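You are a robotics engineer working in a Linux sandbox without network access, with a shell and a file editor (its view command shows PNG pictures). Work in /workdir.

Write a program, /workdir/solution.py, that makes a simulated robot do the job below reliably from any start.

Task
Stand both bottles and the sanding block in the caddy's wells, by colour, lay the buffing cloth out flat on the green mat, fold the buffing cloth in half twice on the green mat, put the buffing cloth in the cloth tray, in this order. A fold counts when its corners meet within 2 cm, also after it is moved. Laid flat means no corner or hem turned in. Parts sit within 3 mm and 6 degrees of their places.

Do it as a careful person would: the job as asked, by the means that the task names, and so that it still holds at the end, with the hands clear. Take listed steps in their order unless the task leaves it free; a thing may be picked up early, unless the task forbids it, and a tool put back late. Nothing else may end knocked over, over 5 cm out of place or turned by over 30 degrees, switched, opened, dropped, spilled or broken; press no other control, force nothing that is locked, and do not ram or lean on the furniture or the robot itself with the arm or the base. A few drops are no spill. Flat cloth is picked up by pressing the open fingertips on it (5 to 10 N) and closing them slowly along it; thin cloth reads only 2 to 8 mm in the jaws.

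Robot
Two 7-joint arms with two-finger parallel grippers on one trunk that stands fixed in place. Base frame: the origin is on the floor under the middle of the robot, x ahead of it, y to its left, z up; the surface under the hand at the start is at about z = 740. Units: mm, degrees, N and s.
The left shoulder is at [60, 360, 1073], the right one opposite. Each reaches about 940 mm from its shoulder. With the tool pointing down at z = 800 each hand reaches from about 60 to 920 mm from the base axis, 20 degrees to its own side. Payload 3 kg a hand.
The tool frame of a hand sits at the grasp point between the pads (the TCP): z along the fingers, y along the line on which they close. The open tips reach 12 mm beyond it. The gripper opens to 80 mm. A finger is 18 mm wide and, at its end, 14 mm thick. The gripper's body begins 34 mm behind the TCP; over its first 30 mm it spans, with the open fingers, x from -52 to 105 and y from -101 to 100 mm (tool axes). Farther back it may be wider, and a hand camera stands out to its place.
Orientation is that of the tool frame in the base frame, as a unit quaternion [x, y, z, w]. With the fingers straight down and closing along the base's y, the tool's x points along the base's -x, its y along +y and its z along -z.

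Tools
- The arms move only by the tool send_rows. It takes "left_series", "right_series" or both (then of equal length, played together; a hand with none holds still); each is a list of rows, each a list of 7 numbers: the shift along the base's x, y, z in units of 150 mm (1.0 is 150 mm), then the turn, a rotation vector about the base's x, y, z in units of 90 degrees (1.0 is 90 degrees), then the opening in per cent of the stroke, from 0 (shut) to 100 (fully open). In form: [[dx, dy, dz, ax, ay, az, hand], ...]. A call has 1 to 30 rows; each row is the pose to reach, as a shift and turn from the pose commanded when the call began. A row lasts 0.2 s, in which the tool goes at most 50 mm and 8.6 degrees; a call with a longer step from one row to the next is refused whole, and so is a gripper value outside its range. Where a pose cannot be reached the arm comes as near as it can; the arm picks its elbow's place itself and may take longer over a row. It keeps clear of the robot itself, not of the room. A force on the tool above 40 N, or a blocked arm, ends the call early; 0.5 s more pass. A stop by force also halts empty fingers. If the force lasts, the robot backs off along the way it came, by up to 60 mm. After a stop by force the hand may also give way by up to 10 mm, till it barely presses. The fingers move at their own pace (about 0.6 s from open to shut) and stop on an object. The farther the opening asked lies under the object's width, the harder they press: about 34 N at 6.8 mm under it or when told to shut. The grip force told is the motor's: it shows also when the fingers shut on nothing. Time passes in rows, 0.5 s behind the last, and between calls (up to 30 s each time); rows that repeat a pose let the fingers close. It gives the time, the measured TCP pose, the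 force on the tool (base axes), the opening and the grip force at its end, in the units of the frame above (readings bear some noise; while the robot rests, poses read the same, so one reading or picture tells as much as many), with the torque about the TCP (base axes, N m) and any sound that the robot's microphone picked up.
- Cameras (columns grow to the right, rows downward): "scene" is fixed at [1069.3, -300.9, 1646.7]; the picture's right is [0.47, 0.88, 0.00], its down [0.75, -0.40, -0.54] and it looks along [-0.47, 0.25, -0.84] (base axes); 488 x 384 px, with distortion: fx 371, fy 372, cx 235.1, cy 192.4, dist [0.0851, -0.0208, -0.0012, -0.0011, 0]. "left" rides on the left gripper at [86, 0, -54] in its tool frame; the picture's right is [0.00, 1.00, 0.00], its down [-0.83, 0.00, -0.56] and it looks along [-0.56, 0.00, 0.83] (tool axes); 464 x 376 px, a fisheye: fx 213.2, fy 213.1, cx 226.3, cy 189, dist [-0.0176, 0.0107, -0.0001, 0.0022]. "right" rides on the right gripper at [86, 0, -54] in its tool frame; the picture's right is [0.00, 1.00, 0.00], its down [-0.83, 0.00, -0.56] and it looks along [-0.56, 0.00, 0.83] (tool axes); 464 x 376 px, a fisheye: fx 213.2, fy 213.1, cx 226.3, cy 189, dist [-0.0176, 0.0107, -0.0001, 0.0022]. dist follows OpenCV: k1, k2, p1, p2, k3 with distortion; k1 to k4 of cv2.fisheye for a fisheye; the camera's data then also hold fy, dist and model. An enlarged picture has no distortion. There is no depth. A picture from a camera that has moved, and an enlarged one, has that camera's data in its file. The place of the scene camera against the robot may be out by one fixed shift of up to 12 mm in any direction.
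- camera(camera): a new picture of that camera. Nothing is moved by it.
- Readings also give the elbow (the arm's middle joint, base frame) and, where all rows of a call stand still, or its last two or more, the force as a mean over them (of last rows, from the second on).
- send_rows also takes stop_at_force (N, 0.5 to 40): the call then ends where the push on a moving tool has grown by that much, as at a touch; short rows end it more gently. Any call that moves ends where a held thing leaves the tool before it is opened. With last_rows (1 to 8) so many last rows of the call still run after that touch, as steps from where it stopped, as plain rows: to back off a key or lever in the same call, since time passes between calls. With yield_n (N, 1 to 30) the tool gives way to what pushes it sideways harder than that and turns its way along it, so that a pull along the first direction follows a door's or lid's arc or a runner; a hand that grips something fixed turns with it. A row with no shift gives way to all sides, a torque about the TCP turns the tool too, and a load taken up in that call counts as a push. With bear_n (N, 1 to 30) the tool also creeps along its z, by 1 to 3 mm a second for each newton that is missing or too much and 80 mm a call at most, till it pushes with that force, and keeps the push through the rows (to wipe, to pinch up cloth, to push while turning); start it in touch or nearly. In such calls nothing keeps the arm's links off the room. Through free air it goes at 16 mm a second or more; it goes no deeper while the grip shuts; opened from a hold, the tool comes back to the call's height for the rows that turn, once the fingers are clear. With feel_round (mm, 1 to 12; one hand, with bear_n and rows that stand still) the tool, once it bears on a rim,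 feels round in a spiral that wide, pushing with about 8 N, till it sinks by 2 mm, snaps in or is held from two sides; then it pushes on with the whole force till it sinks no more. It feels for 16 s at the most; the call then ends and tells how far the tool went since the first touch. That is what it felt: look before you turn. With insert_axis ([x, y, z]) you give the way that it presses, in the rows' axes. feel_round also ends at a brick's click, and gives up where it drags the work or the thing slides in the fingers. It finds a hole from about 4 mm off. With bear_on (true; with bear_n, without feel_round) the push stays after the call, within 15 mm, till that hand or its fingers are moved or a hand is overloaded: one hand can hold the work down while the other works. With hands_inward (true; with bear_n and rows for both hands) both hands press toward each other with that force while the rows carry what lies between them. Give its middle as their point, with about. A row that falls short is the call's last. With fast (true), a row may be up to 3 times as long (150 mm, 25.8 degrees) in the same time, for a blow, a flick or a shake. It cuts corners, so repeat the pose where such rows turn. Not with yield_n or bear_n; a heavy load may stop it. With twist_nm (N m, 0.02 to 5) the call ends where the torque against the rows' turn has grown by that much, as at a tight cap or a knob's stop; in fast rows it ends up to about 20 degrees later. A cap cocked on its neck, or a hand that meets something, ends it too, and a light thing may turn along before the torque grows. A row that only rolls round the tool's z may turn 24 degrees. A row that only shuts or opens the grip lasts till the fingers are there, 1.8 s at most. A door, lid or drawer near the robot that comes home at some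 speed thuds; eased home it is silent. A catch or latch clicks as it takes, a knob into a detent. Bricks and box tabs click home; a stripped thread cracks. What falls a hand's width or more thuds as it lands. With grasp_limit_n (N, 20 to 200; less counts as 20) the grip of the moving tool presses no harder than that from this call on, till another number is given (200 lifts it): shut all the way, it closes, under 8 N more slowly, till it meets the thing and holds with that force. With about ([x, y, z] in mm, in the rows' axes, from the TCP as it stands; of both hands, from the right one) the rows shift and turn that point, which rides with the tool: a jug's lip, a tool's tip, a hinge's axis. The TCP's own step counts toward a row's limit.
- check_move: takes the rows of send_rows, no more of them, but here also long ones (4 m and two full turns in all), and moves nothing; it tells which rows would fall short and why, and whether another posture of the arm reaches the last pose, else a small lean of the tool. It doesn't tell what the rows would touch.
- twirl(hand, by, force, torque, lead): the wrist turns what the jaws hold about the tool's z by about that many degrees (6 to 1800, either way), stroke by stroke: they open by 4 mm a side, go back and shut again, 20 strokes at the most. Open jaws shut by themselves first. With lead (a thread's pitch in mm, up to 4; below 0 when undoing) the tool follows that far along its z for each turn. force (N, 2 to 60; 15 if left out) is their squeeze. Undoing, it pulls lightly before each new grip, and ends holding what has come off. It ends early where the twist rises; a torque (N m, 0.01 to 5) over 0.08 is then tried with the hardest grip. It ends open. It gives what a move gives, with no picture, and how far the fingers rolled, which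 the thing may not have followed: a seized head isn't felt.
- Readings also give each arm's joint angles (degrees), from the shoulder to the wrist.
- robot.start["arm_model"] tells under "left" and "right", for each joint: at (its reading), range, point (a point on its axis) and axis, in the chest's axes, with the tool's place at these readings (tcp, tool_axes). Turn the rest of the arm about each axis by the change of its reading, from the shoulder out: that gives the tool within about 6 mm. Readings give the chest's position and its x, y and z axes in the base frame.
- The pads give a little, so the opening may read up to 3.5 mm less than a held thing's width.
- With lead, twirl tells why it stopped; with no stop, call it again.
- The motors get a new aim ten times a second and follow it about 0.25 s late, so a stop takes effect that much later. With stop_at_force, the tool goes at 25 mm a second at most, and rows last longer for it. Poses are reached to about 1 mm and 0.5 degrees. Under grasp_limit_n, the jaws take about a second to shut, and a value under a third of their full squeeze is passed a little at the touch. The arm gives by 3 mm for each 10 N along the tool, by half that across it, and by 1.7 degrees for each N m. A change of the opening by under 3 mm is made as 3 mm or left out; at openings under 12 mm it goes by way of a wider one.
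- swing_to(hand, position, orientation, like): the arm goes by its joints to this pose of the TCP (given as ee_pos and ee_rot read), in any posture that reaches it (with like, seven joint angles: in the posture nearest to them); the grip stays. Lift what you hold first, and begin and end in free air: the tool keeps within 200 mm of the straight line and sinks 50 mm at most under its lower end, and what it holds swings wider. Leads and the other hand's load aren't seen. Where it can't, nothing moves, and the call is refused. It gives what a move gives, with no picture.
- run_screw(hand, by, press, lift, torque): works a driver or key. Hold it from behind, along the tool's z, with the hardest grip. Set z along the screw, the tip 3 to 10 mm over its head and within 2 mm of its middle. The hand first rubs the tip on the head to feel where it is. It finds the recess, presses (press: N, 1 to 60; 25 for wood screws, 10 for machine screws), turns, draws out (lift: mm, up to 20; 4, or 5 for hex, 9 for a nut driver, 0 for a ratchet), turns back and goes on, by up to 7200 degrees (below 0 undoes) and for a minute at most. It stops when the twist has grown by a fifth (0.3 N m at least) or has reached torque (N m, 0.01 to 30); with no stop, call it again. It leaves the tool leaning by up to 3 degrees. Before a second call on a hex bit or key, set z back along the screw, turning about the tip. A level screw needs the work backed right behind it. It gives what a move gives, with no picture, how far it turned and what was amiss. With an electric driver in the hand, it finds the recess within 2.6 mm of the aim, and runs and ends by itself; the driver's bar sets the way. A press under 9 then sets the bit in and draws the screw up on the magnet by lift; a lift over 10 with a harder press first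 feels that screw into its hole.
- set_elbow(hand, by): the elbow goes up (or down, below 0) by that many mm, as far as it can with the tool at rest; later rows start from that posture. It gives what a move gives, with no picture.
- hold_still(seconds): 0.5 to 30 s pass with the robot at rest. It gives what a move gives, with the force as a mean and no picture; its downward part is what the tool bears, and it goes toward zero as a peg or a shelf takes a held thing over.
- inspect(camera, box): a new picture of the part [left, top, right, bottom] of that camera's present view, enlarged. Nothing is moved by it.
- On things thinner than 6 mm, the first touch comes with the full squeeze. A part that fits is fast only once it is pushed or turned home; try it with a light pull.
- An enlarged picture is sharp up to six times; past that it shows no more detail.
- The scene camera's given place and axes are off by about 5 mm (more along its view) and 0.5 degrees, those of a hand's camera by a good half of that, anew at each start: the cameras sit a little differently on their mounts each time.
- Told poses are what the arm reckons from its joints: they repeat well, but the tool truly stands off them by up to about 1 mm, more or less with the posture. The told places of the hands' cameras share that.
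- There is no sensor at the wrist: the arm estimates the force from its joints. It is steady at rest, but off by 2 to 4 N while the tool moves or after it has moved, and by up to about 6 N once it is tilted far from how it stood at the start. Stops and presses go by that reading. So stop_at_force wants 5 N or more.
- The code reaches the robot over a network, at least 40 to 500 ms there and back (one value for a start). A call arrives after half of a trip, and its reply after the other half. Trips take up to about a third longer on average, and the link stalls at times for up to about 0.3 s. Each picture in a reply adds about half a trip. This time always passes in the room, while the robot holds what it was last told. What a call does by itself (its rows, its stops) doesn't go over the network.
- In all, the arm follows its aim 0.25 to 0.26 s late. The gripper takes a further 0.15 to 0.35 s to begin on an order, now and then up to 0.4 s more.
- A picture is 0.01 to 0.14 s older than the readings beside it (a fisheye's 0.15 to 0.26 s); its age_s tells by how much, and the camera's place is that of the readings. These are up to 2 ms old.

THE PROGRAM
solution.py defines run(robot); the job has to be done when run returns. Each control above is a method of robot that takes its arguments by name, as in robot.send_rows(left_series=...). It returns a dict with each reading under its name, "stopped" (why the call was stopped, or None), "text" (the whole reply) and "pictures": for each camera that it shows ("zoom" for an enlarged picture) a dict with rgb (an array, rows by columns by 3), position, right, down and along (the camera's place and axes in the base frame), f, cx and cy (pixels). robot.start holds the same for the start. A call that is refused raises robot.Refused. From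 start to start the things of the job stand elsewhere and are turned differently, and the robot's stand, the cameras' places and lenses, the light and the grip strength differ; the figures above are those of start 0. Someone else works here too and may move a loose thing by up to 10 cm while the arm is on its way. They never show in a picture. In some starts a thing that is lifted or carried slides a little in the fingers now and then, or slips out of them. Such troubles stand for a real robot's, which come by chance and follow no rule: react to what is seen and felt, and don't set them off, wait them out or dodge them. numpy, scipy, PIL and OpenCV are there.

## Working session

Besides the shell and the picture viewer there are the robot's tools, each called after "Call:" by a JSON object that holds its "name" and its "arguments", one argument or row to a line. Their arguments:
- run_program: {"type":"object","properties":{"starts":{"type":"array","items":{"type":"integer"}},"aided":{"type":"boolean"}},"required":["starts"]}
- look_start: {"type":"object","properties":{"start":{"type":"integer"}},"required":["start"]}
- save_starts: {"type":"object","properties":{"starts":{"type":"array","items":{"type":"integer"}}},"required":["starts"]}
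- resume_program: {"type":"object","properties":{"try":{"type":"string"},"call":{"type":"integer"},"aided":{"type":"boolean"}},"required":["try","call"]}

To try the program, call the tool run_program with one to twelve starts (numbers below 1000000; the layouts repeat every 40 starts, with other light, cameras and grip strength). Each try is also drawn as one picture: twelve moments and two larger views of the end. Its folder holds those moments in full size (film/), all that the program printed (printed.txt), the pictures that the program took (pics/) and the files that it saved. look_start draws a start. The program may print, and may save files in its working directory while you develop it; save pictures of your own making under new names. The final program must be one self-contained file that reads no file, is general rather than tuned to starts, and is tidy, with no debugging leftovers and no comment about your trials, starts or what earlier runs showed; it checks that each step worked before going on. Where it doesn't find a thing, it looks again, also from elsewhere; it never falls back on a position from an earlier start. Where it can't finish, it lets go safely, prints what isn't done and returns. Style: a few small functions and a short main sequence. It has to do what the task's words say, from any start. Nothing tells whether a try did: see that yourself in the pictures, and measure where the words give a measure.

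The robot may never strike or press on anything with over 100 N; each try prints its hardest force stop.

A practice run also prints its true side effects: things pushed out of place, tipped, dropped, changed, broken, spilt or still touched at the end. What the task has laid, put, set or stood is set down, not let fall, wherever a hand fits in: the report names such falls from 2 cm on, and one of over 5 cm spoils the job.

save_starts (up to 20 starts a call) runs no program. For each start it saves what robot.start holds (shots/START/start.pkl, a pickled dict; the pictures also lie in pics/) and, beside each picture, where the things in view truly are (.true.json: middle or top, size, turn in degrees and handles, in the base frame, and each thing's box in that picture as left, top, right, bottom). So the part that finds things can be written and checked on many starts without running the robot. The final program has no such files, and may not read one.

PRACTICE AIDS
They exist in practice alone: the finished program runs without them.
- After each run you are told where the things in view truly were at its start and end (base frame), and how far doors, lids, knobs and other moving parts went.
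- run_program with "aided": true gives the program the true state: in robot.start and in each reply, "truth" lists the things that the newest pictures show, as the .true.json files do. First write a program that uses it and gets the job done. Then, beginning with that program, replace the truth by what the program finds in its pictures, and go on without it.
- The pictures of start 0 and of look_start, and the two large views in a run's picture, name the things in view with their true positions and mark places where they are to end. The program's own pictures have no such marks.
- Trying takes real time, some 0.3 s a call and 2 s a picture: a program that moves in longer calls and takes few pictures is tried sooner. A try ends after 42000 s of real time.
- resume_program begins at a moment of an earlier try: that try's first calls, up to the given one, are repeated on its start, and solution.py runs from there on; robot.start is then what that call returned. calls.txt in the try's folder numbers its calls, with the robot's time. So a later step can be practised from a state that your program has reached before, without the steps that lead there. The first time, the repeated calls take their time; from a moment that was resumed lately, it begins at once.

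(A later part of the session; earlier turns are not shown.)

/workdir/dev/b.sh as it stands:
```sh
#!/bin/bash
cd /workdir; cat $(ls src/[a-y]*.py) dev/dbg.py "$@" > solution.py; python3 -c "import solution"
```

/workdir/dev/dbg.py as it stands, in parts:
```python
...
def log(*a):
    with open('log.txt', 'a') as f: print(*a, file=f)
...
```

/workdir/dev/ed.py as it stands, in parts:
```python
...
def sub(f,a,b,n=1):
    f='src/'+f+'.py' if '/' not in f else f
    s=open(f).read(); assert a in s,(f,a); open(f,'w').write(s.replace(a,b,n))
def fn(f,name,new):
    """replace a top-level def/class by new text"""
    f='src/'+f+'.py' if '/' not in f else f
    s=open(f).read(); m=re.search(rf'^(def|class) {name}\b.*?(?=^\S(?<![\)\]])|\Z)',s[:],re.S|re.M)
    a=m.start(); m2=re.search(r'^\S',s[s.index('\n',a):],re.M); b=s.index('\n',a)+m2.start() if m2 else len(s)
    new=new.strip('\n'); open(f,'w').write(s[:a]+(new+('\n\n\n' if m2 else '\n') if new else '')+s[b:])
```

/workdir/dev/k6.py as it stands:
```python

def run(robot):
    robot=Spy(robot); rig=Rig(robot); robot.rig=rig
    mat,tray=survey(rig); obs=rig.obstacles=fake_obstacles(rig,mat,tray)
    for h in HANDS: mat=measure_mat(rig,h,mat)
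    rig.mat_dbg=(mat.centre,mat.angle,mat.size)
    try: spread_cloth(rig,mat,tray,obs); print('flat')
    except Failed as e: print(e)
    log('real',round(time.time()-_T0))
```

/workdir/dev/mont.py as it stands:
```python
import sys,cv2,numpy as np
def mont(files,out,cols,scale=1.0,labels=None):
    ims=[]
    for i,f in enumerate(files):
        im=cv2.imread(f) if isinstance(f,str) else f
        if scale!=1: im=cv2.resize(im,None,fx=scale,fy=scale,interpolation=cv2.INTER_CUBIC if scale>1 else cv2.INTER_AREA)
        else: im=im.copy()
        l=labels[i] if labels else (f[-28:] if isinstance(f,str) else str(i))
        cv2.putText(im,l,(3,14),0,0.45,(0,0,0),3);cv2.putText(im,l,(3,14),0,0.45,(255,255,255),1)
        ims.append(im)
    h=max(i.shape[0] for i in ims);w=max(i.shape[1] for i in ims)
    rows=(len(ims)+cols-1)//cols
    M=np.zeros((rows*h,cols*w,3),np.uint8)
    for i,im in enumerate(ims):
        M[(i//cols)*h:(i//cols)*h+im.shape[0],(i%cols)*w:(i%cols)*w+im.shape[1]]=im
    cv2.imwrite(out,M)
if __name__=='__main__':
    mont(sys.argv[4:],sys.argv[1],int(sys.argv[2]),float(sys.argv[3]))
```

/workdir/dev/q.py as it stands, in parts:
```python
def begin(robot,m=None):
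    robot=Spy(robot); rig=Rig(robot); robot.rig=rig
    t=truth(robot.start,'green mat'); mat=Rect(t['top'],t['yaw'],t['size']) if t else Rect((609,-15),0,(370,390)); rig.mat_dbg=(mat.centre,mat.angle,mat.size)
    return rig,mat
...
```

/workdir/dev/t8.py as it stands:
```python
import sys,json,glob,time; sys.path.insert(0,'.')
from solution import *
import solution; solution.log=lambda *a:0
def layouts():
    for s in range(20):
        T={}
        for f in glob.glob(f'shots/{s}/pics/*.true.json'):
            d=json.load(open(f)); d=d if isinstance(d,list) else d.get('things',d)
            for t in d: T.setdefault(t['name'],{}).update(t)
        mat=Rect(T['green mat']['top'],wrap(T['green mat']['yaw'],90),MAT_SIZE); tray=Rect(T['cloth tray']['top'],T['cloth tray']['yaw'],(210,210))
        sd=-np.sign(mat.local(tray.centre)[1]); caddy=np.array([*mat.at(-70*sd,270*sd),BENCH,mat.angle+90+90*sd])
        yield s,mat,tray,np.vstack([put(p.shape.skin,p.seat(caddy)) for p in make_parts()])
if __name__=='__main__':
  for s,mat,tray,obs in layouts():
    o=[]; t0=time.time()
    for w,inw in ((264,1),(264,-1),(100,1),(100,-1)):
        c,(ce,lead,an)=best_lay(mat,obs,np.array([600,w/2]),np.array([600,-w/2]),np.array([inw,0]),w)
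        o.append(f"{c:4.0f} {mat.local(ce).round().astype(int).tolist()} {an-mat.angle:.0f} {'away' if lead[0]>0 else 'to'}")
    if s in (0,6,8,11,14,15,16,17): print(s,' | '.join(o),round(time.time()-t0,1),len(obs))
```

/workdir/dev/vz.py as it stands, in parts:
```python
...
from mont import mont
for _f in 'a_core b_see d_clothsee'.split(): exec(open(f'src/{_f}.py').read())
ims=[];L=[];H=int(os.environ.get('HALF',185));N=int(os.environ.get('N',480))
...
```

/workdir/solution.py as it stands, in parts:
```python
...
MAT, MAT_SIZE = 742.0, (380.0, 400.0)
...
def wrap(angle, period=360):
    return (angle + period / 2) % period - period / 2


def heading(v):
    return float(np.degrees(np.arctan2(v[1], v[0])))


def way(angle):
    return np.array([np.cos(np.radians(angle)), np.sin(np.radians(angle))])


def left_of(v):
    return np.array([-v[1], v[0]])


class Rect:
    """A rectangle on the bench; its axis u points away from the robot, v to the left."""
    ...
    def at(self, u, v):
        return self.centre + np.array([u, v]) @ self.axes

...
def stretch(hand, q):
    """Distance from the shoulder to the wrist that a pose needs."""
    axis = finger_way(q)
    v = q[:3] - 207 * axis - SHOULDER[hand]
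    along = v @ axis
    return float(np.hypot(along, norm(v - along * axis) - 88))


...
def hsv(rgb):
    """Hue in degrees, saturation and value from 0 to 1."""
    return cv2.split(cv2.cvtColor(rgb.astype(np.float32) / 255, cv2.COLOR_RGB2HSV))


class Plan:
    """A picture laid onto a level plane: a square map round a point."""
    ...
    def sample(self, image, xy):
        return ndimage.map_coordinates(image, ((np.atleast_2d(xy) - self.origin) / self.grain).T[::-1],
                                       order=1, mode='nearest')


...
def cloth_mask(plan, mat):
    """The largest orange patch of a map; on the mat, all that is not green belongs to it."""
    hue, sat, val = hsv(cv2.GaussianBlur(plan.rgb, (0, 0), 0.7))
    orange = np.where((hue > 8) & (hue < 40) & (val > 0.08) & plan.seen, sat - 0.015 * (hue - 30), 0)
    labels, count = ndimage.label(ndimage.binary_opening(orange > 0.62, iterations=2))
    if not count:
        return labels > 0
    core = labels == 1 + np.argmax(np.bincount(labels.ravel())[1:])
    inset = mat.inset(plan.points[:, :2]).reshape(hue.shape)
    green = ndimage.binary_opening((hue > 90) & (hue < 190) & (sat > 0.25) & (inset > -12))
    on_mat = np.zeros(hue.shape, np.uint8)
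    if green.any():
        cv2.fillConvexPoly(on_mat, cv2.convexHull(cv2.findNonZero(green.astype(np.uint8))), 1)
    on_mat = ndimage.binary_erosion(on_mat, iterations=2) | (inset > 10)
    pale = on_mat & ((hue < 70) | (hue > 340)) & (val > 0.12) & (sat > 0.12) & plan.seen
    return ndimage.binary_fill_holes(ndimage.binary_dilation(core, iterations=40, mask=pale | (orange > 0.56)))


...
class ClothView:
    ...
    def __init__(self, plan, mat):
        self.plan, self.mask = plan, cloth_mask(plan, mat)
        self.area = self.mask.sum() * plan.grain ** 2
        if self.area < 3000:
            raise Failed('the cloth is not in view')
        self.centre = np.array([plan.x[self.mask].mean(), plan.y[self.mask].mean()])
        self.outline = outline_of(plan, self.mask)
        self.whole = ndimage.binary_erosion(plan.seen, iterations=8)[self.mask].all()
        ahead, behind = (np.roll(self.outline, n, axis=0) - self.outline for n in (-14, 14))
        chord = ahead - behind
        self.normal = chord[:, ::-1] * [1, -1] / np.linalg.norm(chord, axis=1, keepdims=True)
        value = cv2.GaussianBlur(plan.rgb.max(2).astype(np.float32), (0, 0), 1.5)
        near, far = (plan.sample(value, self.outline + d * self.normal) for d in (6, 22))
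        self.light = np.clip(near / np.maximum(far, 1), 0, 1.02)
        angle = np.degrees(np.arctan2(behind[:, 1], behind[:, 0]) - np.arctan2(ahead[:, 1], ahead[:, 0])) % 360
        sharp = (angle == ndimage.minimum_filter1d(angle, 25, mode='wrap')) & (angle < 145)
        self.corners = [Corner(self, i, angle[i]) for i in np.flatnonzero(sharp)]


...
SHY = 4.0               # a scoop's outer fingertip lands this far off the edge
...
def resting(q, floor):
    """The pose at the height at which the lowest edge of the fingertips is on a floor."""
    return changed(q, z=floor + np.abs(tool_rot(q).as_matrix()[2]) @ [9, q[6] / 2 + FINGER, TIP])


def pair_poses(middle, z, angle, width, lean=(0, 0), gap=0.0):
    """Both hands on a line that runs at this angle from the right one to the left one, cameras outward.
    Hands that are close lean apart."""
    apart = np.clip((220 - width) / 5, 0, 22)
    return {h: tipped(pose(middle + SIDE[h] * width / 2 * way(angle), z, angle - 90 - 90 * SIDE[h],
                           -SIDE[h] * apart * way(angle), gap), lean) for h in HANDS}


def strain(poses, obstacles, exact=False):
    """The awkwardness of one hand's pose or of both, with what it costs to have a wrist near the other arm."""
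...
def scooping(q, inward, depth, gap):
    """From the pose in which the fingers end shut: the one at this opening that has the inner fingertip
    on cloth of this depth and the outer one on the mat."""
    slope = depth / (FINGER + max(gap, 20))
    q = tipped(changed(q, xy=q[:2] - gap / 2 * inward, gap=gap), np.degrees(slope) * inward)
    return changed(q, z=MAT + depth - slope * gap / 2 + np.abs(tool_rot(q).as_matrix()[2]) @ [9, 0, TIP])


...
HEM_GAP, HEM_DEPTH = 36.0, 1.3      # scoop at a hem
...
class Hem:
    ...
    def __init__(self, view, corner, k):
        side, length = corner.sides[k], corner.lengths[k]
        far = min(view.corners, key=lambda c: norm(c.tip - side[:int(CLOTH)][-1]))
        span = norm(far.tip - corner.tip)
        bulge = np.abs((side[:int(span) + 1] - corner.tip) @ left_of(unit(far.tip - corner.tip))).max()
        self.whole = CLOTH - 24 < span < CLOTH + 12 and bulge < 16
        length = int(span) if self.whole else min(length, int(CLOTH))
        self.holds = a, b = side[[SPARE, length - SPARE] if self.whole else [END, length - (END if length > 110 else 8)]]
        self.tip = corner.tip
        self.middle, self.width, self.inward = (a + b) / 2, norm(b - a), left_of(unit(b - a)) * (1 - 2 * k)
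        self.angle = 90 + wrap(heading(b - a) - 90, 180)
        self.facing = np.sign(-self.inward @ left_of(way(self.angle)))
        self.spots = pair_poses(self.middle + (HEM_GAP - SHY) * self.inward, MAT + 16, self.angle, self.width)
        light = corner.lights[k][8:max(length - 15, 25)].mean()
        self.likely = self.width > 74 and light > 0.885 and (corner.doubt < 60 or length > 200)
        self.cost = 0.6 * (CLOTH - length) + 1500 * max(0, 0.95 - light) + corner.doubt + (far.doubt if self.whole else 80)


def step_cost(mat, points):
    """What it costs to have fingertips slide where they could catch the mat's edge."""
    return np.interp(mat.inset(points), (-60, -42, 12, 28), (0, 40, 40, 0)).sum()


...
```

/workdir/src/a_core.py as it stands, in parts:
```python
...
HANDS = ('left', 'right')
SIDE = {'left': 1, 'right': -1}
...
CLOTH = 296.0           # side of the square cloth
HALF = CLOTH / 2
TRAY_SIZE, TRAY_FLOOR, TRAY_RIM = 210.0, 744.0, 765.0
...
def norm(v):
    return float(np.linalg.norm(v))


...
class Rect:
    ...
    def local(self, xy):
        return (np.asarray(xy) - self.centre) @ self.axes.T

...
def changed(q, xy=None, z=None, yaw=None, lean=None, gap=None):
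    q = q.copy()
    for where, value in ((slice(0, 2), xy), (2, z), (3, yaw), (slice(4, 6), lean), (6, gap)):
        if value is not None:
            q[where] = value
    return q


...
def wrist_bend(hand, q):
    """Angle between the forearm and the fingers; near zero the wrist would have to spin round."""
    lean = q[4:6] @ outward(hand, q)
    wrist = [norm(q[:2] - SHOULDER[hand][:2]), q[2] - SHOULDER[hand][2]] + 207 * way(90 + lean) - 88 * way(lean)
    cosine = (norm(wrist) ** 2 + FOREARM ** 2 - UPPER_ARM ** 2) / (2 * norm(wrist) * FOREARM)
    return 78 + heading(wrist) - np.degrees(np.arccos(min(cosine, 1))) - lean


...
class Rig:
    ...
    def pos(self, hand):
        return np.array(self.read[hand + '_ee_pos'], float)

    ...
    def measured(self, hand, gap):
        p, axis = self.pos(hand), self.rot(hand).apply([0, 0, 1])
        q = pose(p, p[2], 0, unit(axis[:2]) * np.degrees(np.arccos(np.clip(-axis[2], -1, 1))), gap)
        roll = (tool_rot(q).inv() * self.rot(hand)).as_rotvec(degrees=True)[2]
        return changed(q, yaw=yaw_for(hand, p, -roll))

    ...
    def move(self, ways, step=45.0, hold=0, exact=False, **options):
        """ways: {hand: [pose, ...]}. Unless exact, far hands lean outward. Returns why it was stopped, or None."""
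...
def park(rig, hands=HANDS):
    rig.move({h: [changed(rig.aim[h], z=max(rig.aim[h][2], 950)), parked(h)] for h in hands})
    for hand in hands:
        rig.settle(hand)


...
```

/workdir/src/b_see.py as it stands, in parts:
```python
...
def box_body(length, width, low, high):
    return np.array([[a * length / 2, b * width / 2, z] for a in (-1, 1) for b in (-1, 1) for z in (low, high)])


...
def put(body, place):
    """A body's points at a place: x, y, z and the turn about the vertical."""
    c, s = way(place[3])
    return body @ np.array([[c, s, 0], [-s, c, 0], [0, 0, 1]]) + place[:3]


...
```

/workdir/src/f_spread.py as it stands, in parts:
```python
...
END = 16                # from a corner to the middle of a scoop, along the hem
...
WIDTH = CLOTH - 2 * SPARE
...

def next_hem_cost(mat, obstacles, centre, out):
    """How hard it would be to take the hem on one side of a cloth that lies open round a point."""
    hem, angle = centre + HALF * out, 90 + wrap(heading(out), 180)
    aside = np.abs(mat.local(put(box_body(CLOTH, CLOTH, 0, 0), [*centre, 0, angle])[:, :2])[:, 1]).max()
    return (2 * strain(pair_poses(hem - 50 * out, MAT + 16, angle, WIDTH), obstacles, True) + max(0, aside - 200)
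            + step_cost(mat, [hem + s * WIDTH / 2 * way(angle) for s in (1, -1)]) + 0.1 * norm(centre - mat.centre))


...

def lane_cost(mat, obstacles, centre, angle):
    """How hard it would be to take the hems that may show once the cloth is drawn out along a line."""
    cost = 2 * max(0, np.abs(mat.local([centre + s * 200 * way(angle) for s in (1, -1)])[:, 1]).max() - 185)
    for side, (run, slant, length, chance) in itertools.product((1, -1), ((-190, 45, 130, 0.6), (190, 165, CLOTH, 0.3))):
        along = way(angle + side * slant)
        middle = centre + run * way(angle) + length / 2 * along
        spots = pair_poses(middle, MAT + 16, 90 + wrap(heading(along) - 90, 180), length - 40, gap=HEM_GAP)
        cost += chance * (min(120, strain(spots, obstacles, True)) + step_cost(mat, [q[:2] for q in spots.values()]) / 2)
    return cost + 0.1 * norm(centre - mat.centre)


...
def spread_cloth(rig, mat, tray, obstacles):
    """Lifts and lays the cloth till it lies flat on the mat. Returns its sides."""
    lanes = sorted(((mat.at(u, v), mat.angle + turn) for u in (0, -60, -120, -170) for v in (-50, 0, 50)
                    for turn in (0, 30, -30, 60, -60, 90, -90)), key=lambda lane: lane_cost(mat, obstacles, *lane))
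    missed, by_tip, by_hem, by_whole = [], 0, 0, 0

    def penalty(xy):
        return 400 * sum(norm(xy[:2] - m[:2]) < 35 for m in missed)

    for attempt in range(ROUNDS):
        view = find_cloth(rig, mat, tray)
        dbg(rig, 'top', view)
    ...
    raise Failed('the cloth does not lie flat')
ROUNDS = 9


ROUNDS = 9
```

```bash
cd /workdir && python3 dev/dg.py 080; cat dev/dg.py; grep -n -B3 -A2 "reach\|REACH\|short" runs/080_start7/log.txt | cut -c1-330 | head -40
```

```text
0: |01c21 .22 tip. 1.9 |02c35 .49 slant265w83 F45@43 2.3/1.7 |03c52 .55 SQUARE111w191 2.5/2.5 |04c70 .96 flat
5: |01c24 .24 tip. 4.3 |02c36 .36 tip. ~ 3.5 |03c48 .54 tip. 0.5 |04c58 .54 tip. 3.8 |05c70 .37 tip. 11.6 |06c82 .41 tip. 2.7 |07c95 .38 slant264w142 2.7/3.5 |08c114 .61 slant242w145 0.0/3.2 |09c131 .61 slant295w97 ~ 2.7/10.5 the cloth does not lie flat
6: |01c21 .27 tip. 3.6 |02c33 .39 tip. 2.6 |03c48 .45 tip. 2.4 |04c61 .6 tip. 2.4 |05c75 .65 slant229w172 ~ 10.6/2.4 |06c93 .91 SQUARE72w191 2.4/2.4 |07c111 .95 tip. 2.4 |08c126 .5 tip. 1.7 |09c138 .46 tip. 2.9 the cloth does not lie flat
7: |01c24 .23 tip. 10.2 |02c36 .43 slant157w168 REACH@39 REACH@40 |03c43 .43 tip. 2.8 |04c56 .49 tip. 3.1 |05c70 .4 slant296w75 4.0/2.8 |06c88 .53 SQUARE259w190 REACH@92 |07c95 .53 tip. 4.3 |08c107 .47 slant241w88 1.9/2.5 |09c125 .56 SQUARE173w195 2.5/2.8 the cloth does not lie flat
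8: |01c23 .24 tip. 2.0 REACH@31 |02c35 .44 tip. 1.8 |03c49 .43 slant282w93 2.0/2.2 |04c66 .57 SQUARE197w190 2.3/2.0 |05c83 .62 turn102w205 REACH@86 |06c89 .62 tip. ~ 2.3 |07c101 .39 slant267w202 ~ 2.2/2.3 |08c120 .8 SQUARE172w197 REACH@123 |09c126 .8 tip. 2.6 REACH@134 the cloth does not lie flat
9: |01c24 .21 tip. 2.0 |02c36 .56 slant175w137 2.3/2.3 |03c55 .7 slant232w178 2.0/2.3 |04c73 .0 tip. 2.3 |05c85 .74 slant226w133 10.8/2.3 |06c104 .8 SQUARE193w191 2.3/2.3 |07c121 .95 tip. ~ 2.2 |08c135 .45 tip. 3.0 |09c147 .37 slant233w217 REACH@150 the cloth does not lie flat
17: |01c21 .23 tip. 3.5 |02c33 .34 tip. 3.2 |03c45 .39 slant264w76 2.9/10.4 |04c61 .47 slant296w117 8.3/2.6 |05c80 .72 SQUARE27w206 NOROOM |06c88 .72 tip. ~ 3.0 |07c100 .48 tip. 2.6 |08c112 .56 slant227w83 2.9/2.6 |09c130 .57 slant216w245 NOROOM the cloth does not lie flat
import sys,re,glob
for d in sorted(glob.glob(f'runs/{sys.argv[1]}_start{sys.argv[2] if len(sys.argv)>2 else "*"}'),key=lambda d:int(d.split('start')[1])):
    o=d.split('start')[1]+':'
    for l in open(d+'/log.txt'):
        w=l.split()
        if re.match(r'd\d+_top',l): o+=f" |{w[0][1:3]}c{w[4]} {w[-1][1:]}"
        elif l.startswith('  ->'): o+=f' {w[1]}{w[2]}'
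        elif l.startswith('  shut'): o+=' '+re.search(r'\[(.*)\]',l).group(1).replace(', ','/')
        elif 'passed its limit' in l and 'STOP' in l: o+=' F'+re.search(r'at (\d+) N',l).group(1)+'@'+w[2]
        elif 'out of reach' in l: o+=' REACH@'+w[1]
        elif 'NO ROOM' in l: o+=' NOROOM'
        elif 'left the tool' in l: o+=' ~'
        elif 'STOP' in l and 'as was asked' not in l: o+=' STOP@'+w[2]
        elif l.startswith('  call'): o+=' NOTE@'+w[1]
        elif l.startswith('  short'): o+=' '+re.search(r'\[.*\]',l).group(0).replace(' ','')
        elif l.startswith('fold'): o+=' '+w[1]
    print(o,open(d+'/printed.txt').read().split('\n')[0])
12-d02_top t 78.4 call 36 [80.0, 80.0] [[735, 129, 743], [789, 239, 772], [685, 40, 743], [646, -69, 743]] 0.43
13-  quad [[577, 13], [668, -77], [834, 117], [775, 294]] [153. 299.] 44.6 30.2
14-  -> slant 157w168 [725.  -7.] 40 55 [-74. -41.] 38 128 25
15:  call 39 left hand out of reach, approached as far as the arm can: row 8 (row 8: the arm is stretched; short by 11.0 mm and 0.0 degrees)
16:  call 40 right hand out of reach, approached as far as the arm can: row 5 (row 5: the arm would meet the other arm; short by 22.0 mm and 0.0 degrees)
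17-settle right [11.9, 26.7, 16.3, 107.8, -5.4, 36.8, -9.8] -> [-9.7, -31.7, 0.5, 132.1, 0.4, 79.6, -9.4] 2.6 None
18-d03_top t 100.0 call 43 [80.0, 36.0] [[735, 129, 743], [789, 239, 772], [685, 40, 743], [646, -69, 743]] 0.43
--
35-  quad [[592, -159], [822, 10], [661, 156], [449, 8]] [218. 272.] 92.0 73.7
36-  -> SQUARE 259w190 [695. -82.] 37 13 [0. 0.] 6 96 70
37-settle left [17.0, -34.0, -19.9, 131.7, -11.2, 80.9, 2.0] -> [-9.5, -31.7, 0.5, 132.1, 0.1, 79.7, -9.3] 2.3 None
38:  call 92 left hand out of reach, approached as far as the arm can: row 5 (row 5: the arm is stretched; short by 9.0 mm and 1.0 degrees)
39-d07_top t 244.2 call 95 [79.7, 79.7] [[605, 7, 743], [468, -39, 741], [581, -162, 741], [796, 19, 743]] 0.53
40-  quad [[593, -160], [823, 10], [663, 155], [449, 8]] [218. 273.] 91.5 73.0
```

```bash
cd /workdir && cat dev/t12.py; cat > dev/t13.py <<'E'
import sys,pickle,glob; sys.path.insert(0,'.')
from solution import *
ims=[]
for f in sys.argv[1:]:
    cam,t,c,m=pickle.load(open(f,'rb')); mat=Rect(*m); plan=Plan(cam,c,275,MAT+2)
    hue,sat,val=hsv(cv2.GaussianBlur(plan.rgb,(0,0),0.7))
    ims.append(np.vstack([plan.rgb[:,:,::-1],cv2.applyColorMap(np.clip(hue*4,0,255).astype(np.uint8),cv2.COLORMAP_JET),cv2.applyColorMap((sat*255).astype(np.uint8),cv2.COLORMAP_JET)]))
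    C=np.array(t['own_corners'])[:,:2].mean(0)
    px=lambda p:[int(plan.sample(plan.rgb[...,k].astype(float),p)[0]) for k in range(3)]
    print(f,px(C),px(mat.at(-230,150)),px(mat.at(170,180)))
cv2.imwrite('dev/m1.png',cv2.resize(np.hstack(ims),None,fx=0.5,fy=0.5,interpolation=cv2.INTER_AREA))
E
python3 dev/t13.py runs/080_start9/d0{3,4,7}_top.pkl runs/080_start7/d02_top.pkl runs/080_start17/d04_top.pkl
```

```text
import sys; sys.path.insert(0,'dev')
from t8 import *
from mont import mont
import os,re
Ls={s:r for s,*r in layouts()}; ims=[];L=[]
fs=[g for f in sys.argv[1:] for g in (sorted(glob.glob(f+'/d*top.pkl')) if os.path.isdir(f) else [f])]
cols=int(os.environ.get('COLS',9)); last=None
for f in fs:
    s=int(re.search(r'start(\d+)',f).group(1)); cam,t,c,m=pickle.load(open(f,'rb'))[:4]; mat=Rect(*m); obs=Ls[s%40][2] if s%40<20 else np.zeros((1,3))
    if os.environ.get('ROWS') and last not in (None,s):
        while len(ims)%cols: ims.append(np.zeros((540,540,3),np.uint8)); L.append('')
    last=s
    v=ClothView(Plan(cam,c,270,744),mat); im=v.plan.rgb[:,:,::-1].copy(); P=lambda p:tuple((np.array(p[:2])-v.plan.origin).round().astype(int).tolist())
    for p,l in zip(v.outline[::2],v.light[::2]): cv2.circle(im,P(p),0,(255,255,255) if l>0.9 else (0,0,0),3)
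    for k in (t['own_corners'] if t else []): cv2.circle(im,P(k),6,(255,0,255),3)
    o=sorted(hem_options(mat,v,obs),key=first)
    if o:
        c,e=o[0]; cv2.line(im,P(e.holds[0]),P(e.holds[1]),(255,0,0) if e.whole else (0,0,255),6)
    ims.append(im); L.append(f"{s}/{f[-10:-8]} {v.area/876:.0f}% "+(f'{c:.0f}' if o else ''))
mont(ims,'dev/m1.png',cols,float(os.environ.get('SC',0.37)),L)
runs/080_start9/d03_top.pkl [255, 185, 73] [254, 229, 176] [105, 203, 141]
runs/080_start9/d04_top.pkl [255, 183, 73] [254, 239, 183] [109, 210, 145]
runs/080_start9/d07_top.pkl [255, 202, 82] [254, 246, 188] [112, 217, 151]
runs/080_start7/d02_top.pkl [180, 106, 55] [159, 131, 96] [61, 119, 81]
runs/080_start17/d04_top.pkl [252, 155, 87] [237, 202, 157] [88, 179, 130]
```

View /workdir/dev/m1.png

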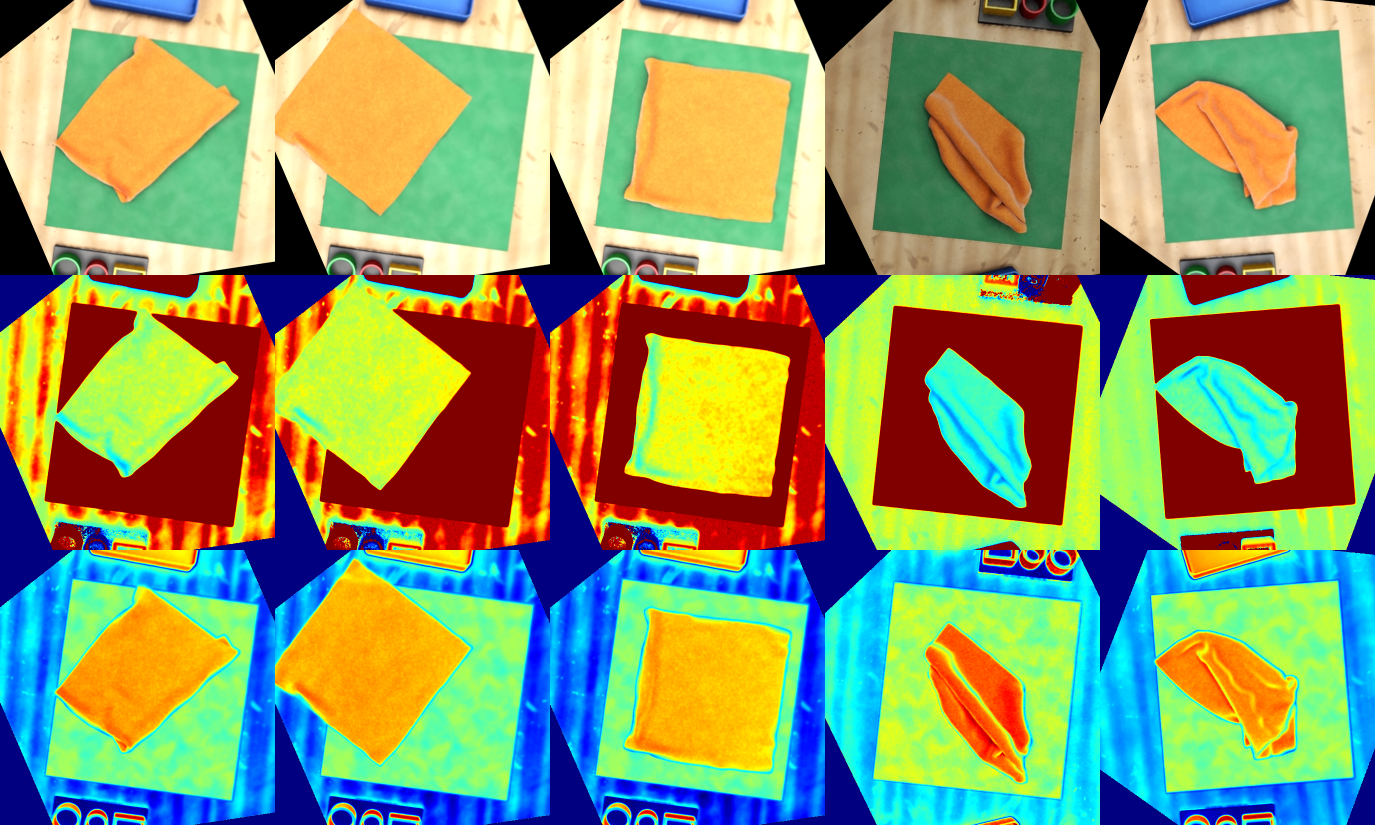

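```bash
cd /workdir && for s in 8 9 17; do grep -h -B2 "reach\|NO ROOM" runs/080_start$s/log.txt | grep -v "^--\|settle\|quad\|pressed\|_top" | sed 's/hand out of reach, approached as far as the arm can//' | cut -c1-200; done; cat dev/t8.py | head -30
```

```text
  shut [2.0] call 29
  call 31 left : row 25 (row 25: the arm is stretched; short by 7.0 mm and 0.0 degrees)
  -> turn 102w205 [768.  -4.] 55 28 [-110.  -50.] 9 99 70
  call 86 left : row 5 (row 5: the arm is stretched; short by 9.0 mm and 0.0 degrees)
  -> SQUARE 172w197 [724. -20.] 38 51 [-30. -35.] 9 99 70
  call 123 left : row 6 (row 6: the arm is stretched; short by 18.0 mm and 0.0 degrees)
  shut [2.6] call 132
  call 134 left : row 25 (row 25: the arm is stretched; short by 7.0 mm and 0.0 degrees)
  -> slant 233w217 [780. 167.] 40 71 [-112.  -19.] 38 128 25
  call 150 left : row 6 (row 6: the arm is stretched; short by 18.0 mm and 0.0 degrees)
  -> SQUARE 27w206 [641. -28.] 142 19 [0. 0.] -5 85 70
  NO ROOM left [552.0, 24.0, 762.0, -38.0, 1.0, -3.0, 36.0]
  -> slant 216w245 [576. -70.] 51 60 [-132.   -6.] -128 142 25
  NO ROOM left [664.0, 16.0, 762.0, -129.0, 1.0, -1.0, 36.0]
import sys,json,glob,time; sys.path.insert(0,'.')
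from solution import *
import solution; solution.log=lambda *a:0
def layouts():
    for s in range(20):
        T={}
        for f in glob.glob(f'shots/{s}/pics/*.true.json'):
            d=json.load(open(f)); d=d if isinstance(d,list) else d.get('things',d)
            for t in d: T.setdefault(t['name'],{}).update(t)
        mat=Rect(T['green mat']['top'],wrap(T['green mat']['yaw'],90),MAT_SIZE); tray=Rect(T['cloth tray']['top'],T['cloth tray']['yaw'],(210,210))
        sd=-np.sign(mat.local(tray.centre)[1]); caddy=np.array([*mat.at(-70*sd,270*sd),BENCH,mat.angle+90+90*sd])
        yield s,mat,tray,np.vstack([put(p.shape.skin,p.seat(caddy)) for p in make_parts()])
if __name__=='__main__':
  for s,mat,tray,obs in layouts():
    o=[]; t0=time.time()
    for w,inw in ((264,1),(264,-1),(100,1),(100,-1)):
        c,(ce,lead,an)=best_lay(mat,obs,np.array([600,w/2]),np.array([600,-w/2]),np.array([inw,0]),w)
        o.append(f"{c:4.0f} {mat.local(ce).round().astype(int).tolist()} {an-mat.angle:.0f} {'away' if lead[0]>0 else 'to'}")
    if s in (0,6,8,11,14,15,16,17): print(s,' | '.join(o),round(time.time()-t0,1),len(obs))
```

```bash
cd /workdir && cat dev/ed.py && python3 - <<'E'
import sys; sys.path.insert(0,'dev')
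from ed import *
sub('d_clothsee',"""    orange = np.where((hue > 8) & (hue < 40) & (val > 0.08) & plan.seen, sat - 0.015 * (hue - 30), 0)
""","""    hue = np.where((val > 0.97) & (hue > 30), np.maximum(hue - 14, 30), hue)      # clipped red looks yellower
    orange = np.where((hue > 8) & (hue < 40) & (val > 0.08) & plan.seen, sat - 0.015 * (hue - 30), 0)
""")
sub('d_clothsee',"plan.rgb.max(2).astype(np.float32)","plan.rgb[..., 1].astype(np.float32)")
sub('f_spread',"""        self.spots = pair_poses(self.middle + (HEM_GAP - SHY) * self.inward, MAT + 16, self.angle, self.width)
""","")
fn('f_spread','hem_options','''def hem_grasp(mat, obstacles, middle, inward, width):
    """The cost and the poses of a scoop with both hands at a hem; they tilt along it where that helps."""
    angle, best = 90 + wrap(heading(inward), 180), (np.inf, None)
    for tilt in (0, 11, -11, 21, -21):
        if best[0] > 25 + abs(tilt):
            spots = pair_poses(middle + (HEM_GAP - SHY) * inward, MAT + 15, angle, width, tilt * way(angle))
            cost = max(strain({h: scooping(q, inward, HEM_DEPTH, gap) for h, q in spots.items()}, obstacles, True)
                       for gap in (HEM_GAP, 0))
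            best = min(best, (cost + abs(tilt), spots), key=first)
    return best[0] + step_cost(mat, [middle + s * width / 2 * way(angle) for s in (1, -1)]), best[1]


def hem_options(mat, view, obstacles):
    for hem in (Hem(view, corner, k) for corner in view.corners for k in (0, 1)):
        if hem.likely:
            cost, hem.spots = hem_grasp(mat, obstacles, hem.middle, hem.inward, hem.width)
            if cost < 150:
                yield cost + hem.cost, hem
''')
E
grep -n "def fn" -A12 dev/ed.py | head -5; python3 - <<'E'
import sys; sys.path.insert(0,'/workdir')
from solution import *
for mid,an,w,sg in (((725,-7),40,168,1),((695,-82),37,190,1),((768,-4),55,205,1),((724,-20),38,197,1),((780,167),40,217,1)):
    inw=left_of(way(an))*sg
    sp=pair_poses(np.array(mid)+32*inw,MAT+16,an,w); st={h:scooping(q,inw,1.3,36) for h,q in sp.items()}
    print([round(stretch('left',resting(st['left'],MAT+z))) for z in (0,70)],round(stretch('left',sp['left'])),round(strain(sp,np.zeros((1,3)),True)),round(strain(st,np.zeros((1,3)),True)))
E
```

```text
import re
def sub(f,a,b,n=1):
    f='src/'+f+'.py' if '/' not in f else f
    s=open(f).read(); assert a in s,(f,a); open(f,'w').write(s.replace(a,b,n))
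def fn(f,name,new):
    """replace a top-level def/class by new text"""
    f='src/'+f+'.py' if '/' not in f else f
    s=open(f).read(); m=re.search(rf'^(def|class) {name}\b.*?(?=^\S(?<![\)\]])|\Z)',s[:],re.S|re.M)
    a=m.start(); m2=re.search(r'^\S',s[s.index('\n',a):],re.M); b=s.index('\n',a)+m2.start() if m2 else len(s)
    new=new.strip('\n'); open(f,'w').write(s[:a]+(new+('\n\n\n' if m2 else '\n') if new else '')+s[b:])
5:def fn(f,name,new):
6-    """replace a top-level def/class by new text"""
7-    f='src/'+f+'.py' if '/' not in f else f
8-    s=open(f).read(); m=re.search(rf'^(def|class) {name}\b.*?(?=^\S(?<![\)\]])|\Z)',s[:],re.S|re.M)
9-    a=m.start(); m2=re.search(r'^\S',s[s.index('\n',a):],re.M); b=s.index('\n',a)+m2.start() if m2 else len(s)
[724, 717] 703 11 218
[730, 723] 709 68 280
[731, 724] 709 63 292
[728, 721] 708 57 263
[728, 721] 710 93 270
```

```bash
cd /workdir && python3 - <<'E'
import sys; sys.path.insert(0,'dev')
from ed import *
fn('f_spread','hem_grasp','''def hem_grasp(mat, obstacles, middle, inward, width):
    """The cost and the poses, if there are any, of a scoop with both hands at a hem; they tilt along it where that helps."""
    angle, best = 90 + wrap(heading(inward), 180), (200, None)
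    for tilt in (0, 11, -11, 21, -21):
        if best[0] > 25 + abs(tilt):
            spots = pair_poses(middle + (HEM_GAP - SHY) * inward, MAT + 15, angle, width, tilt * way(angle))
            cost = max(strain({h: scooping(q, inward, HEM_DEPTH, gap) for h, q in spots.items()}, obstacles, True)
                       for gap in (HEM_GAP, 0))
            best = (cost + abs(tilt), spots) if cost < min(85, best[0] - abs(tilt)) else best
    return best[0] + step_cost(mat, [middle + s * width / 2 * way(angle) for s in (1, -1)]), best[1]
''')
sub('f_spread',"            if cost < 150:\n","            if hem.spots:\n")
fn('f_spread','next_hem_cost','''def next_hem_cost(mat, obstacles, centre, out):
    """How hard it would be to take the hem on one side of a cloth that lies open round a point."""
    aside = np.abs(mat.local(put(box_body(CLOTH, CLOTH, 0, 0), [*centre, 0, heading(out)])[:, :2])[:, 1]).max()
    return (1.5 * hem_grasp(mat, obstacles, centre + (HALF + 10) * out, -out, WIDTH)[0] + max(0, aside - 200)
            + 0.1 * norm(centre - mat.centre))
''')
fn('f_spread','lane_cost','''def lane_cost(mat, obstacles, centre, angle):
    """How hard it would be to take the hems that may show once the cloth is drawn out along a line."""
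    cost = 2 * max(0, np.abs(mat.local([centre + s * 200 * way(angle) for s in (1, -1)])[:, 1]).max() - 185)
    for side, (run, slant, length, chance) in itertools.product((1, -1), ((-190, 45, 130, 0.4), (190, 165, CLOTH, 0.2))):
        along = way(angle + side * slant)
        middle = centre + run * way(angle) + length / 2 * along
        cost += chance * hem_grasp(mat, obstacles, middle, side * np.sign(run) * left_of(along), min(length - 2 * END, WIDTH))[0]
    return cost + 0.1 * norm(centre - mat.centre)
''')
sub('f_spread',"for turn in (0, 30, -30, 60, -60, 90, -90))","for turn in (0, 75, -75, 90, -90, 105, -105))")
sub('f_spread',"return 400 * sum(","return 170 * sum(")
sub('f_spread',"ROUNDS = 9\n\n\nROUNDS = 9","\n\nROUNDS = 9")
E
dev/b.sh dev/q.py dev/k6.py; cat > dev/t11.py <<'E'
import sys; sys.path.insert(0,'dev')
from t8 import *
for s,mat,tray,obs in layouts():
    if s not in (0,5,6,8,14,15,16,17): continue
    obs=np.vstack([obs,[[*tray.at(*p),TRAY_RIM] for t in np.linspace(-105,105,15) for e in (-105,105) for p in ((t,e),(e,t))]])
    t0=time.time()
    L=sorted(((round(lane_cost(mat,obs,mat.at(u,v),mat.angle+turn)),u,v,turn) for u in (0,-60,-120,-170) for v in (-50,0,50) for turn in (0,75,-75,90,-90,105,-105)))
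    print(s,mat.centre.round(),round(mat.angle),L[:4],[l for l in L if l[3]==0][0],round(time.time()-t0,1))
E
python3 dev/t11.py
```

```text
0 [609. -15.] 0 [(84, -60, 0, -105), (137, 0, 0, -75), (149, -60, 0, -75), (161, -60, 0, -90)] (199, 0, -50, 0) 1.7
5 [686.  50.] -4 [(145, -120, 0, 90), (146, -170, 0, 105), (150, -120, 0, -105), (178, -170, 0, -75)] (181, 0, -50, 0) 1.6
6 [ 748. -235.] -14 [(172, -170, 0, -75), (174, -170, 0, 75), (187, -60, 0, 0), (188, -170, -50, 0)] (187, -60, 0, 0) 2.0
8 [728. 127.] 10 [(161, -120, 0, 105), (167, 0, 0, 0), (171, 0, -50, 0), (180, 0, 0, -105)] (167, 0, 0, 0) 1.8
14 [709. 166.] -9 [(140, -60, 0, 75), (165, -120, 0, -75), (166, -170, 0, -75), (166, 0, 50, 0)] (166, 0, 50, 0) 1.7
15 [724.  32.] 8 [(114, 0, 0, -105), (123, -60, 0, -105), (128, -120, 0, 90), (141, -170, 0, 90)] (164, -60, 0, 0) 1.7
16 [739. 107.] 11 [(165, 0, 0, 0), (169, 0, -50, 0), (181, 0, 0, -105), (184, -60, -50, 0)] (165, 0, 0, 0) 1.9
17 [ 688. -132.] -5 [(126, 0, 0, 105), (132, -60, 0, 105), (184, 0, 0, -75), (184, 0, 0, 75)] (186, 0, 0, 0) 1.9
```

```bash
cd /workdir && cat > dev/t14.py <<'E'
import sys; sys.path.insert(0,'.')
from solution import *
mat=Rect((600,0),0,(2000,2000)); obs=np.zeros((1,3))
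for w in (98,212):
  print('w',w,'  x=450..800 step 50; blocks y=-200,-100,0,100,200')
  for an in (15,30,45,60,75,90):
    print(an,' | '.join(''.join((lambda c:'.' if c>=200 else str(min(9,int(c/10))))(hem_grasp(mat,obs,np.array([x,y]),-left_of(way(an)),w)[0]) for x in range(450,801,50)) for y in (-200,-100,0,100,200)))
E
python3 dev/t14.py
```

```text
w 98   x=450..800 step 50; blocks y=-200,-100,0,100,200
15 ........ | ........ | ........ | ........ | ........
30 ........ | ........ | ..876... | .8765... | ..6533..
45 ........ | ...8.... | ..876... | .76643.. | 655432..
60 ..87.... | ..865... | ..7654.. | .76542.. | 654322..
75 .765.... | ..6542.. | ..6532.. | .854322. | 864222..
90 .6432... | ..6322.. | ..64222. | ..6322.. | .6432...
w 212   x=450..800 step 50; blocks y=-200,-100,0,100,200
15 26...... | 3236.... | 86436... | ..9766.. | ........
30 21...... | 1321.... | 321008.. | 321001.. | 6432223.
45 212..... | 12217... | 211002.. | 1000005. | 1000001.
60 3321.... | 12100... | 210000.. | 2000001. | 1000001.
75 32101... | 321000.. | 2100004. | 2000000. | 2100003.
90 210003.. | 2100001. | 3100000. | 2100001. | 210003..
```

```bash
cd /workdir && cat > dev/k7.py <<'E'

def run(robot):
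    rig,mat=begin(robot); obs=np.zeros((1,3))
    log([j['range'] for j in robot.start['arm_model']['left']['joints']] if 'joints' in robot.start['arm_model']['left'] else str(robot.start['arm_model']['left'])[:600])
    for x,y,an,w in ((450,0,90,98),(500,0,90,98),(500,0,45,98),(550,0,45,98),(550,-100,45,98),(600,-150,45,98),(550,-200,45,98),(500,-200,60,98),(500,100,30,98),(600,0,15,98),(600,100,15,98),(600,-100,25,98),(600,0,0,98),(600,0,0,150),(600,0,0,212),(550,100,15,212),(550,200,15,212),(550,100,0,212)):
        park(rig)
        sp=pair_poses(np.array([x,y]),MAT+16,an,w,gap=36)
        sp={h:changed(q,z=MAT+125) for h,q in sp.items()}
        t=rig.read['t']
        r=rig.move({h:[changed(q,z=950),q] for h,q in sp.items()},exact=True)
        print(x,y,an,w,round(strain(sp,obs,True)),[(round(wrist_bend(h,q)),round(stretch(h,q))) for h,q in sp.items()],r and rig.read['text'].split('(')[-1][8:34],round(rig.read['t']-t),[[round(rig.read[h+'_joint angles'][k]) for k in (4,5)] for h in HANDS])
E
dev/b.sh dev/q.py dev/k7.py
```

```text
(no output)
```

Call:
{"name": "run_program", "arguments": {
  "starts": [0],
  "aided": true
}}

```text
start 0: the program ran to its end; ended at 211 s after 41 calls; force stops 0; side effects: none; picture: runs/081_start0/film.png
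truly, at the start (base frame, mm): polish bottle middle [852.0, -316.0, 790.0], turned -155.0 degrees; sealant bottle middle [525.0, -319.0, 786.0], turned 58.0 degrees; sanding block middle [676.0, -437.0, 763.0], turned -91.0 degrees; buffing cloth middle [568.0, 45.0, 763.0], its own corners [[608.0, -19.0, 743.0], [663.0, 52.0, 767.0], [519.0, 28.0, 743.0], [504.0, -41.0, 753.0]], 22% lying open; green mat top [609.0, -15.0, 742.0], turned 90.0 degrees; cloth tray top [691.0, 353.0, 744.0], turned 73.0 degrees; polishing caddy middle [680.0, -285.0, 754.0], turned -180.0 degrees; red plug middle [583.0, -530.0, 746.0], turned 90.0 degrees; right lamp cluster middle [485.0, -601.0, 804.0], turned 90.0 degrees; red plug middle [583.0, -580.0, 746.0], turned 90.0 degrees; red test lead middle [702.0, -555.0, 742.0]; cloth tray middle [691.0, 353.0, 752.0], turned 73.0 degrees; blue plug middle [583.0, -630.0, 746.0], turned 90.0 degrees; blue plug middle [583.0, -680.0, 746.0], turned 90.0 degrees
truly, at the end (base frame, mm): polish bottle middle [852.0, -316.0, 790.0], turned -155.0 degrees; sealant bottle middle [525.0, -319.0, 786.0], turned 58.0 degrees; sanding block middle [676.0, -437.0, 763.0], turned -91.0 degrees; buffing cloth middle [568.0, 45.0, 763.0], its own corners [[608.0, -19.0, 743.0], [663.0, 52.0, 767.0], [519.0, 28.0, 743.0], [504.0, -41.0, 753.0]], 22% lying open; green mat top [609.0, -15.0, 742.0], turned 90.0 degrees; cloth tray top [691.0, 353.0, 744.0], turned 73.0 degrees; cloth tray middle [691.0, 353.0, 752.0], turned 73.0 degrees; polishing caddy middle [680.0, -285.0, 754.0], turned -180.0 degrees
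450 0 90 98 35 [(9, 369), (9, 369)] None 6 [[28, 14], [53, 21]]
500 0 90 98 17 [(14, 412), (14, 412)] None 4 [[26, 18], [46, 24]]
500 0 45 98 42 [(42, 507), (-2, 364)] None 5 [[23, 47], [8, -2]]
550 0 45 98 35 [(48, 552), (1, 404)] None 5 [[18, 51], [6, 2]]
550 -100 45 98 41 [(50, 600), (-1, 356)] None 5 [[13, 53], [52, 3]]
600 -150 45 98 33 [(60, 669), (2, 385)] None 5 [[7, 62], [51, 9]]
550 -200 45 98 40 [(56, 659), (-1, 325)] None 7 [[-16, 59], [68, 11]]
500 -200 60 98 33 [(38, 588), (2, 296)] None 5 [[3, 40], [68, 17]]
500 100 30 98 39 [(51, 498), (5, 436)] None 6 [[14, 53], [-48, 12]]
600 0 15 98 48 [(72, 654), (7, 450)] None 6 [[-5, 74], [-45, 12]]
600 100 15 98 74 [(69, 617), (15, 516)] None 6 [[-1, 69], [-45, 22]]
600 -100 25 98 40 [(72, 685), (0, 394)] None 6 [[-4, 74], [-16, 1]]
600 0 0 98 164 [(80, 675), (12, 465)] None 7 [[-9, 81], [-55, 24]]
600 0 0 150 152 [(72, 670), (20, 463)] None 6 [[-13, 73], [-40, 27]]
600 0 0 212 157 [(58, 657), (33, 471)] None 7 [[-40, 65], [-18, 35]]
550 100 15 212 97 [(44, 553), (35, 488)] None 6 [[-17, 45], [-23, 37]]
550 200 15 212 155 [(41, 524), (42, 566)] None 7 [[-36, 49], [-28, 47]]
550 100 0 212 267 [(46, 568), (37, 508)] None 8 [[-44, 57], [-28, 41]]
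```

```bash
cd /workdir && head -c 700 runs/081_start0/log.txt; cat > dev/k7.py <<'E'

def run(robot):
    rig,mat=begin(robot); out=[]
    k=int(round(robot.start['pictures']['scene']['f']*1000))
    for w,z,x,y,goal in itertools.product((98,212),(50,320),(520,620,720),(0,130,260),(-30,210)):
        if y==0 and goal>0: continue
        m=np.array([x,y]); park(rig)
        r=rig.move({h:[changed(q,z=max(q[2],950)),q] for h,q in pair_poses(m,MAT+z,90,w,gap=36).items()})
        S=[pair_poses(m,MAT+z,a,w,gap=36) for a in np.linspace(90,goal,25)]
        t=rig.read['t']; r=r or rig.move({h:[s[h] for s in S] for h in HANDS})
        a=90+wrap(heading(rig.pos('left')-rig.pos('right'))-90)
        why=r and rig.read['text'].split('(row')[-1].split(';')[0][-12:]
        out.append((w,z,x,y,goal,a,why,{k:v for k,v in rig.read.items() if k not in ('pictures','truth')},rig.read['t']-t))
        for h in HANDS: rig.aim[h]=changed(rig.measured(h,36),yaw=a-90-90*SIDE[h])
        S=[pair_poses(m,MAT+z+10,b,w,gap=36) for b in np.linspace(a,90,10)[1:]]
        rig.move({h:[s[h] for s in S] for h in HANDS})
    pickle.dump(out,open('sweep.pkl','wb'))
E
dev/b.sh dev/q.py dev/k7.py
```

```text
{'at': [19.34, 13.8, 5.39, 103.15, -1.46, 63.12, 25.25], 'range': [[-164.0, 164.0], [-99.0, 99.0], [-164.0, 164.0], [6.0, 174.0], [-164.0, 164.0], [-33.0, 179.0], [-209.0, 119.0]], 'point': [[60.0, 360.0, 0.0], [60.0, 360.0, 0.0], [131.1, 335.0, 306.9], [203.8, 301.3, 287.3], [548.3, 141.3, 187.2], [548.3, 141.3, 187.2], [627.9, 103.8, 80.2]], 'axis': [[0.0, 0.0, -1.0], [0.3312, 0.9436, 0.0], [-0.2251, 0.079, -0.9711], [0.4158, 0.9092, -0.0224], [-0.8068, 0.3802, 0.4523], [0.4263, 0.9046, 0.0002], [0.0, -0.0002, 1.0]], 'slides': [False, False, False, False, False, False, False], 'tcp': [627.9,
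settle left [-49.6, -38.5, 30.6, 131.4, 18.4, 83.0, -27.0] -> [-9.8, -31.8, 0.7, 132.1, 0.3, 79.6, 
```

Call:
{"name": "run_program", "arguments": {
  "starts": [0],
  "aided": true
}}

```text
start 0: the program ran to its end; ended at 1618 s after 327 calls; force stops 0; side effects: none; picture: runs/082_start0/film.png
truly, at the start (base frame, mm): polish bottle middle [852.0, -316.0, 790.0], turned -155.0 degrees; sealant bottle middle [525.0, -319.0, 786.0], turned 58.0 degrees; sanding block middle [676.0, -437.0, 763.0], turned -91.0 degrees; buffing cloth middle [568.0, 45.0, 763.0], its own corners [[608.0, -19.0, 743.0], [663.0, 52.0, 767.0], [519.0, 28.0, 743.0], [504.0, -41.0, 753.0]], 22% lying open; green mat top [609.0, -15.0, 742.0], turned 90.0 degrees; cloth tray top [691.0, 353.0, 744.0], turned 73.0 degrees; polishing caddy middle [680.0, -285.0, 754.0], turned -180.0 degrees; red plug middle [583.0, -530.0, 746.0], turned 90.0 degrees; right lamp cluster middle [485.0, -601.0, 804.0], turned 90.0 degrees; red plug middle [583.0, -580.0, 746.0], turned 90.0 degrees; red test lead middle [702.0, -555.0, 742.0]; cloth tray middle [691.0, 353.0, 752.0], turned 73.0 degrees; blue plug middle [583.0, -630.0, 746.0], turned 90.0 degrees; blue plug middle [583.0, -680.0, 746.0], turned 90.0 degrees
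truly, at the end (base frame, mm): polish bottle middle [852.0, -316.0, 790.0], turned -155.0 degrees; sealant bottle middle [525.0, -319.0, 786.0], turned 58.0 degrees; sanding block middle [676.0, -437.0, 763.0], turned -91.0 degrees; buffing cloth middle [566.0, 44.0, 759.0], its own corners [[571.0, -41.0, 743.0], [641.0, -13.0, 753.0], [512.0, 53.0, 743.0], [488.0, -13.0, 747.0]], 22% lying open; green mat top [609.0, -15.0, 742.0], turned 90.0 degrees; cloth tray top [691.0, 353.0, 744.0], turned 73.0 degrees; cloth tray middle [691.0, 353.0, 752.0], turned 73.0 degrees
```

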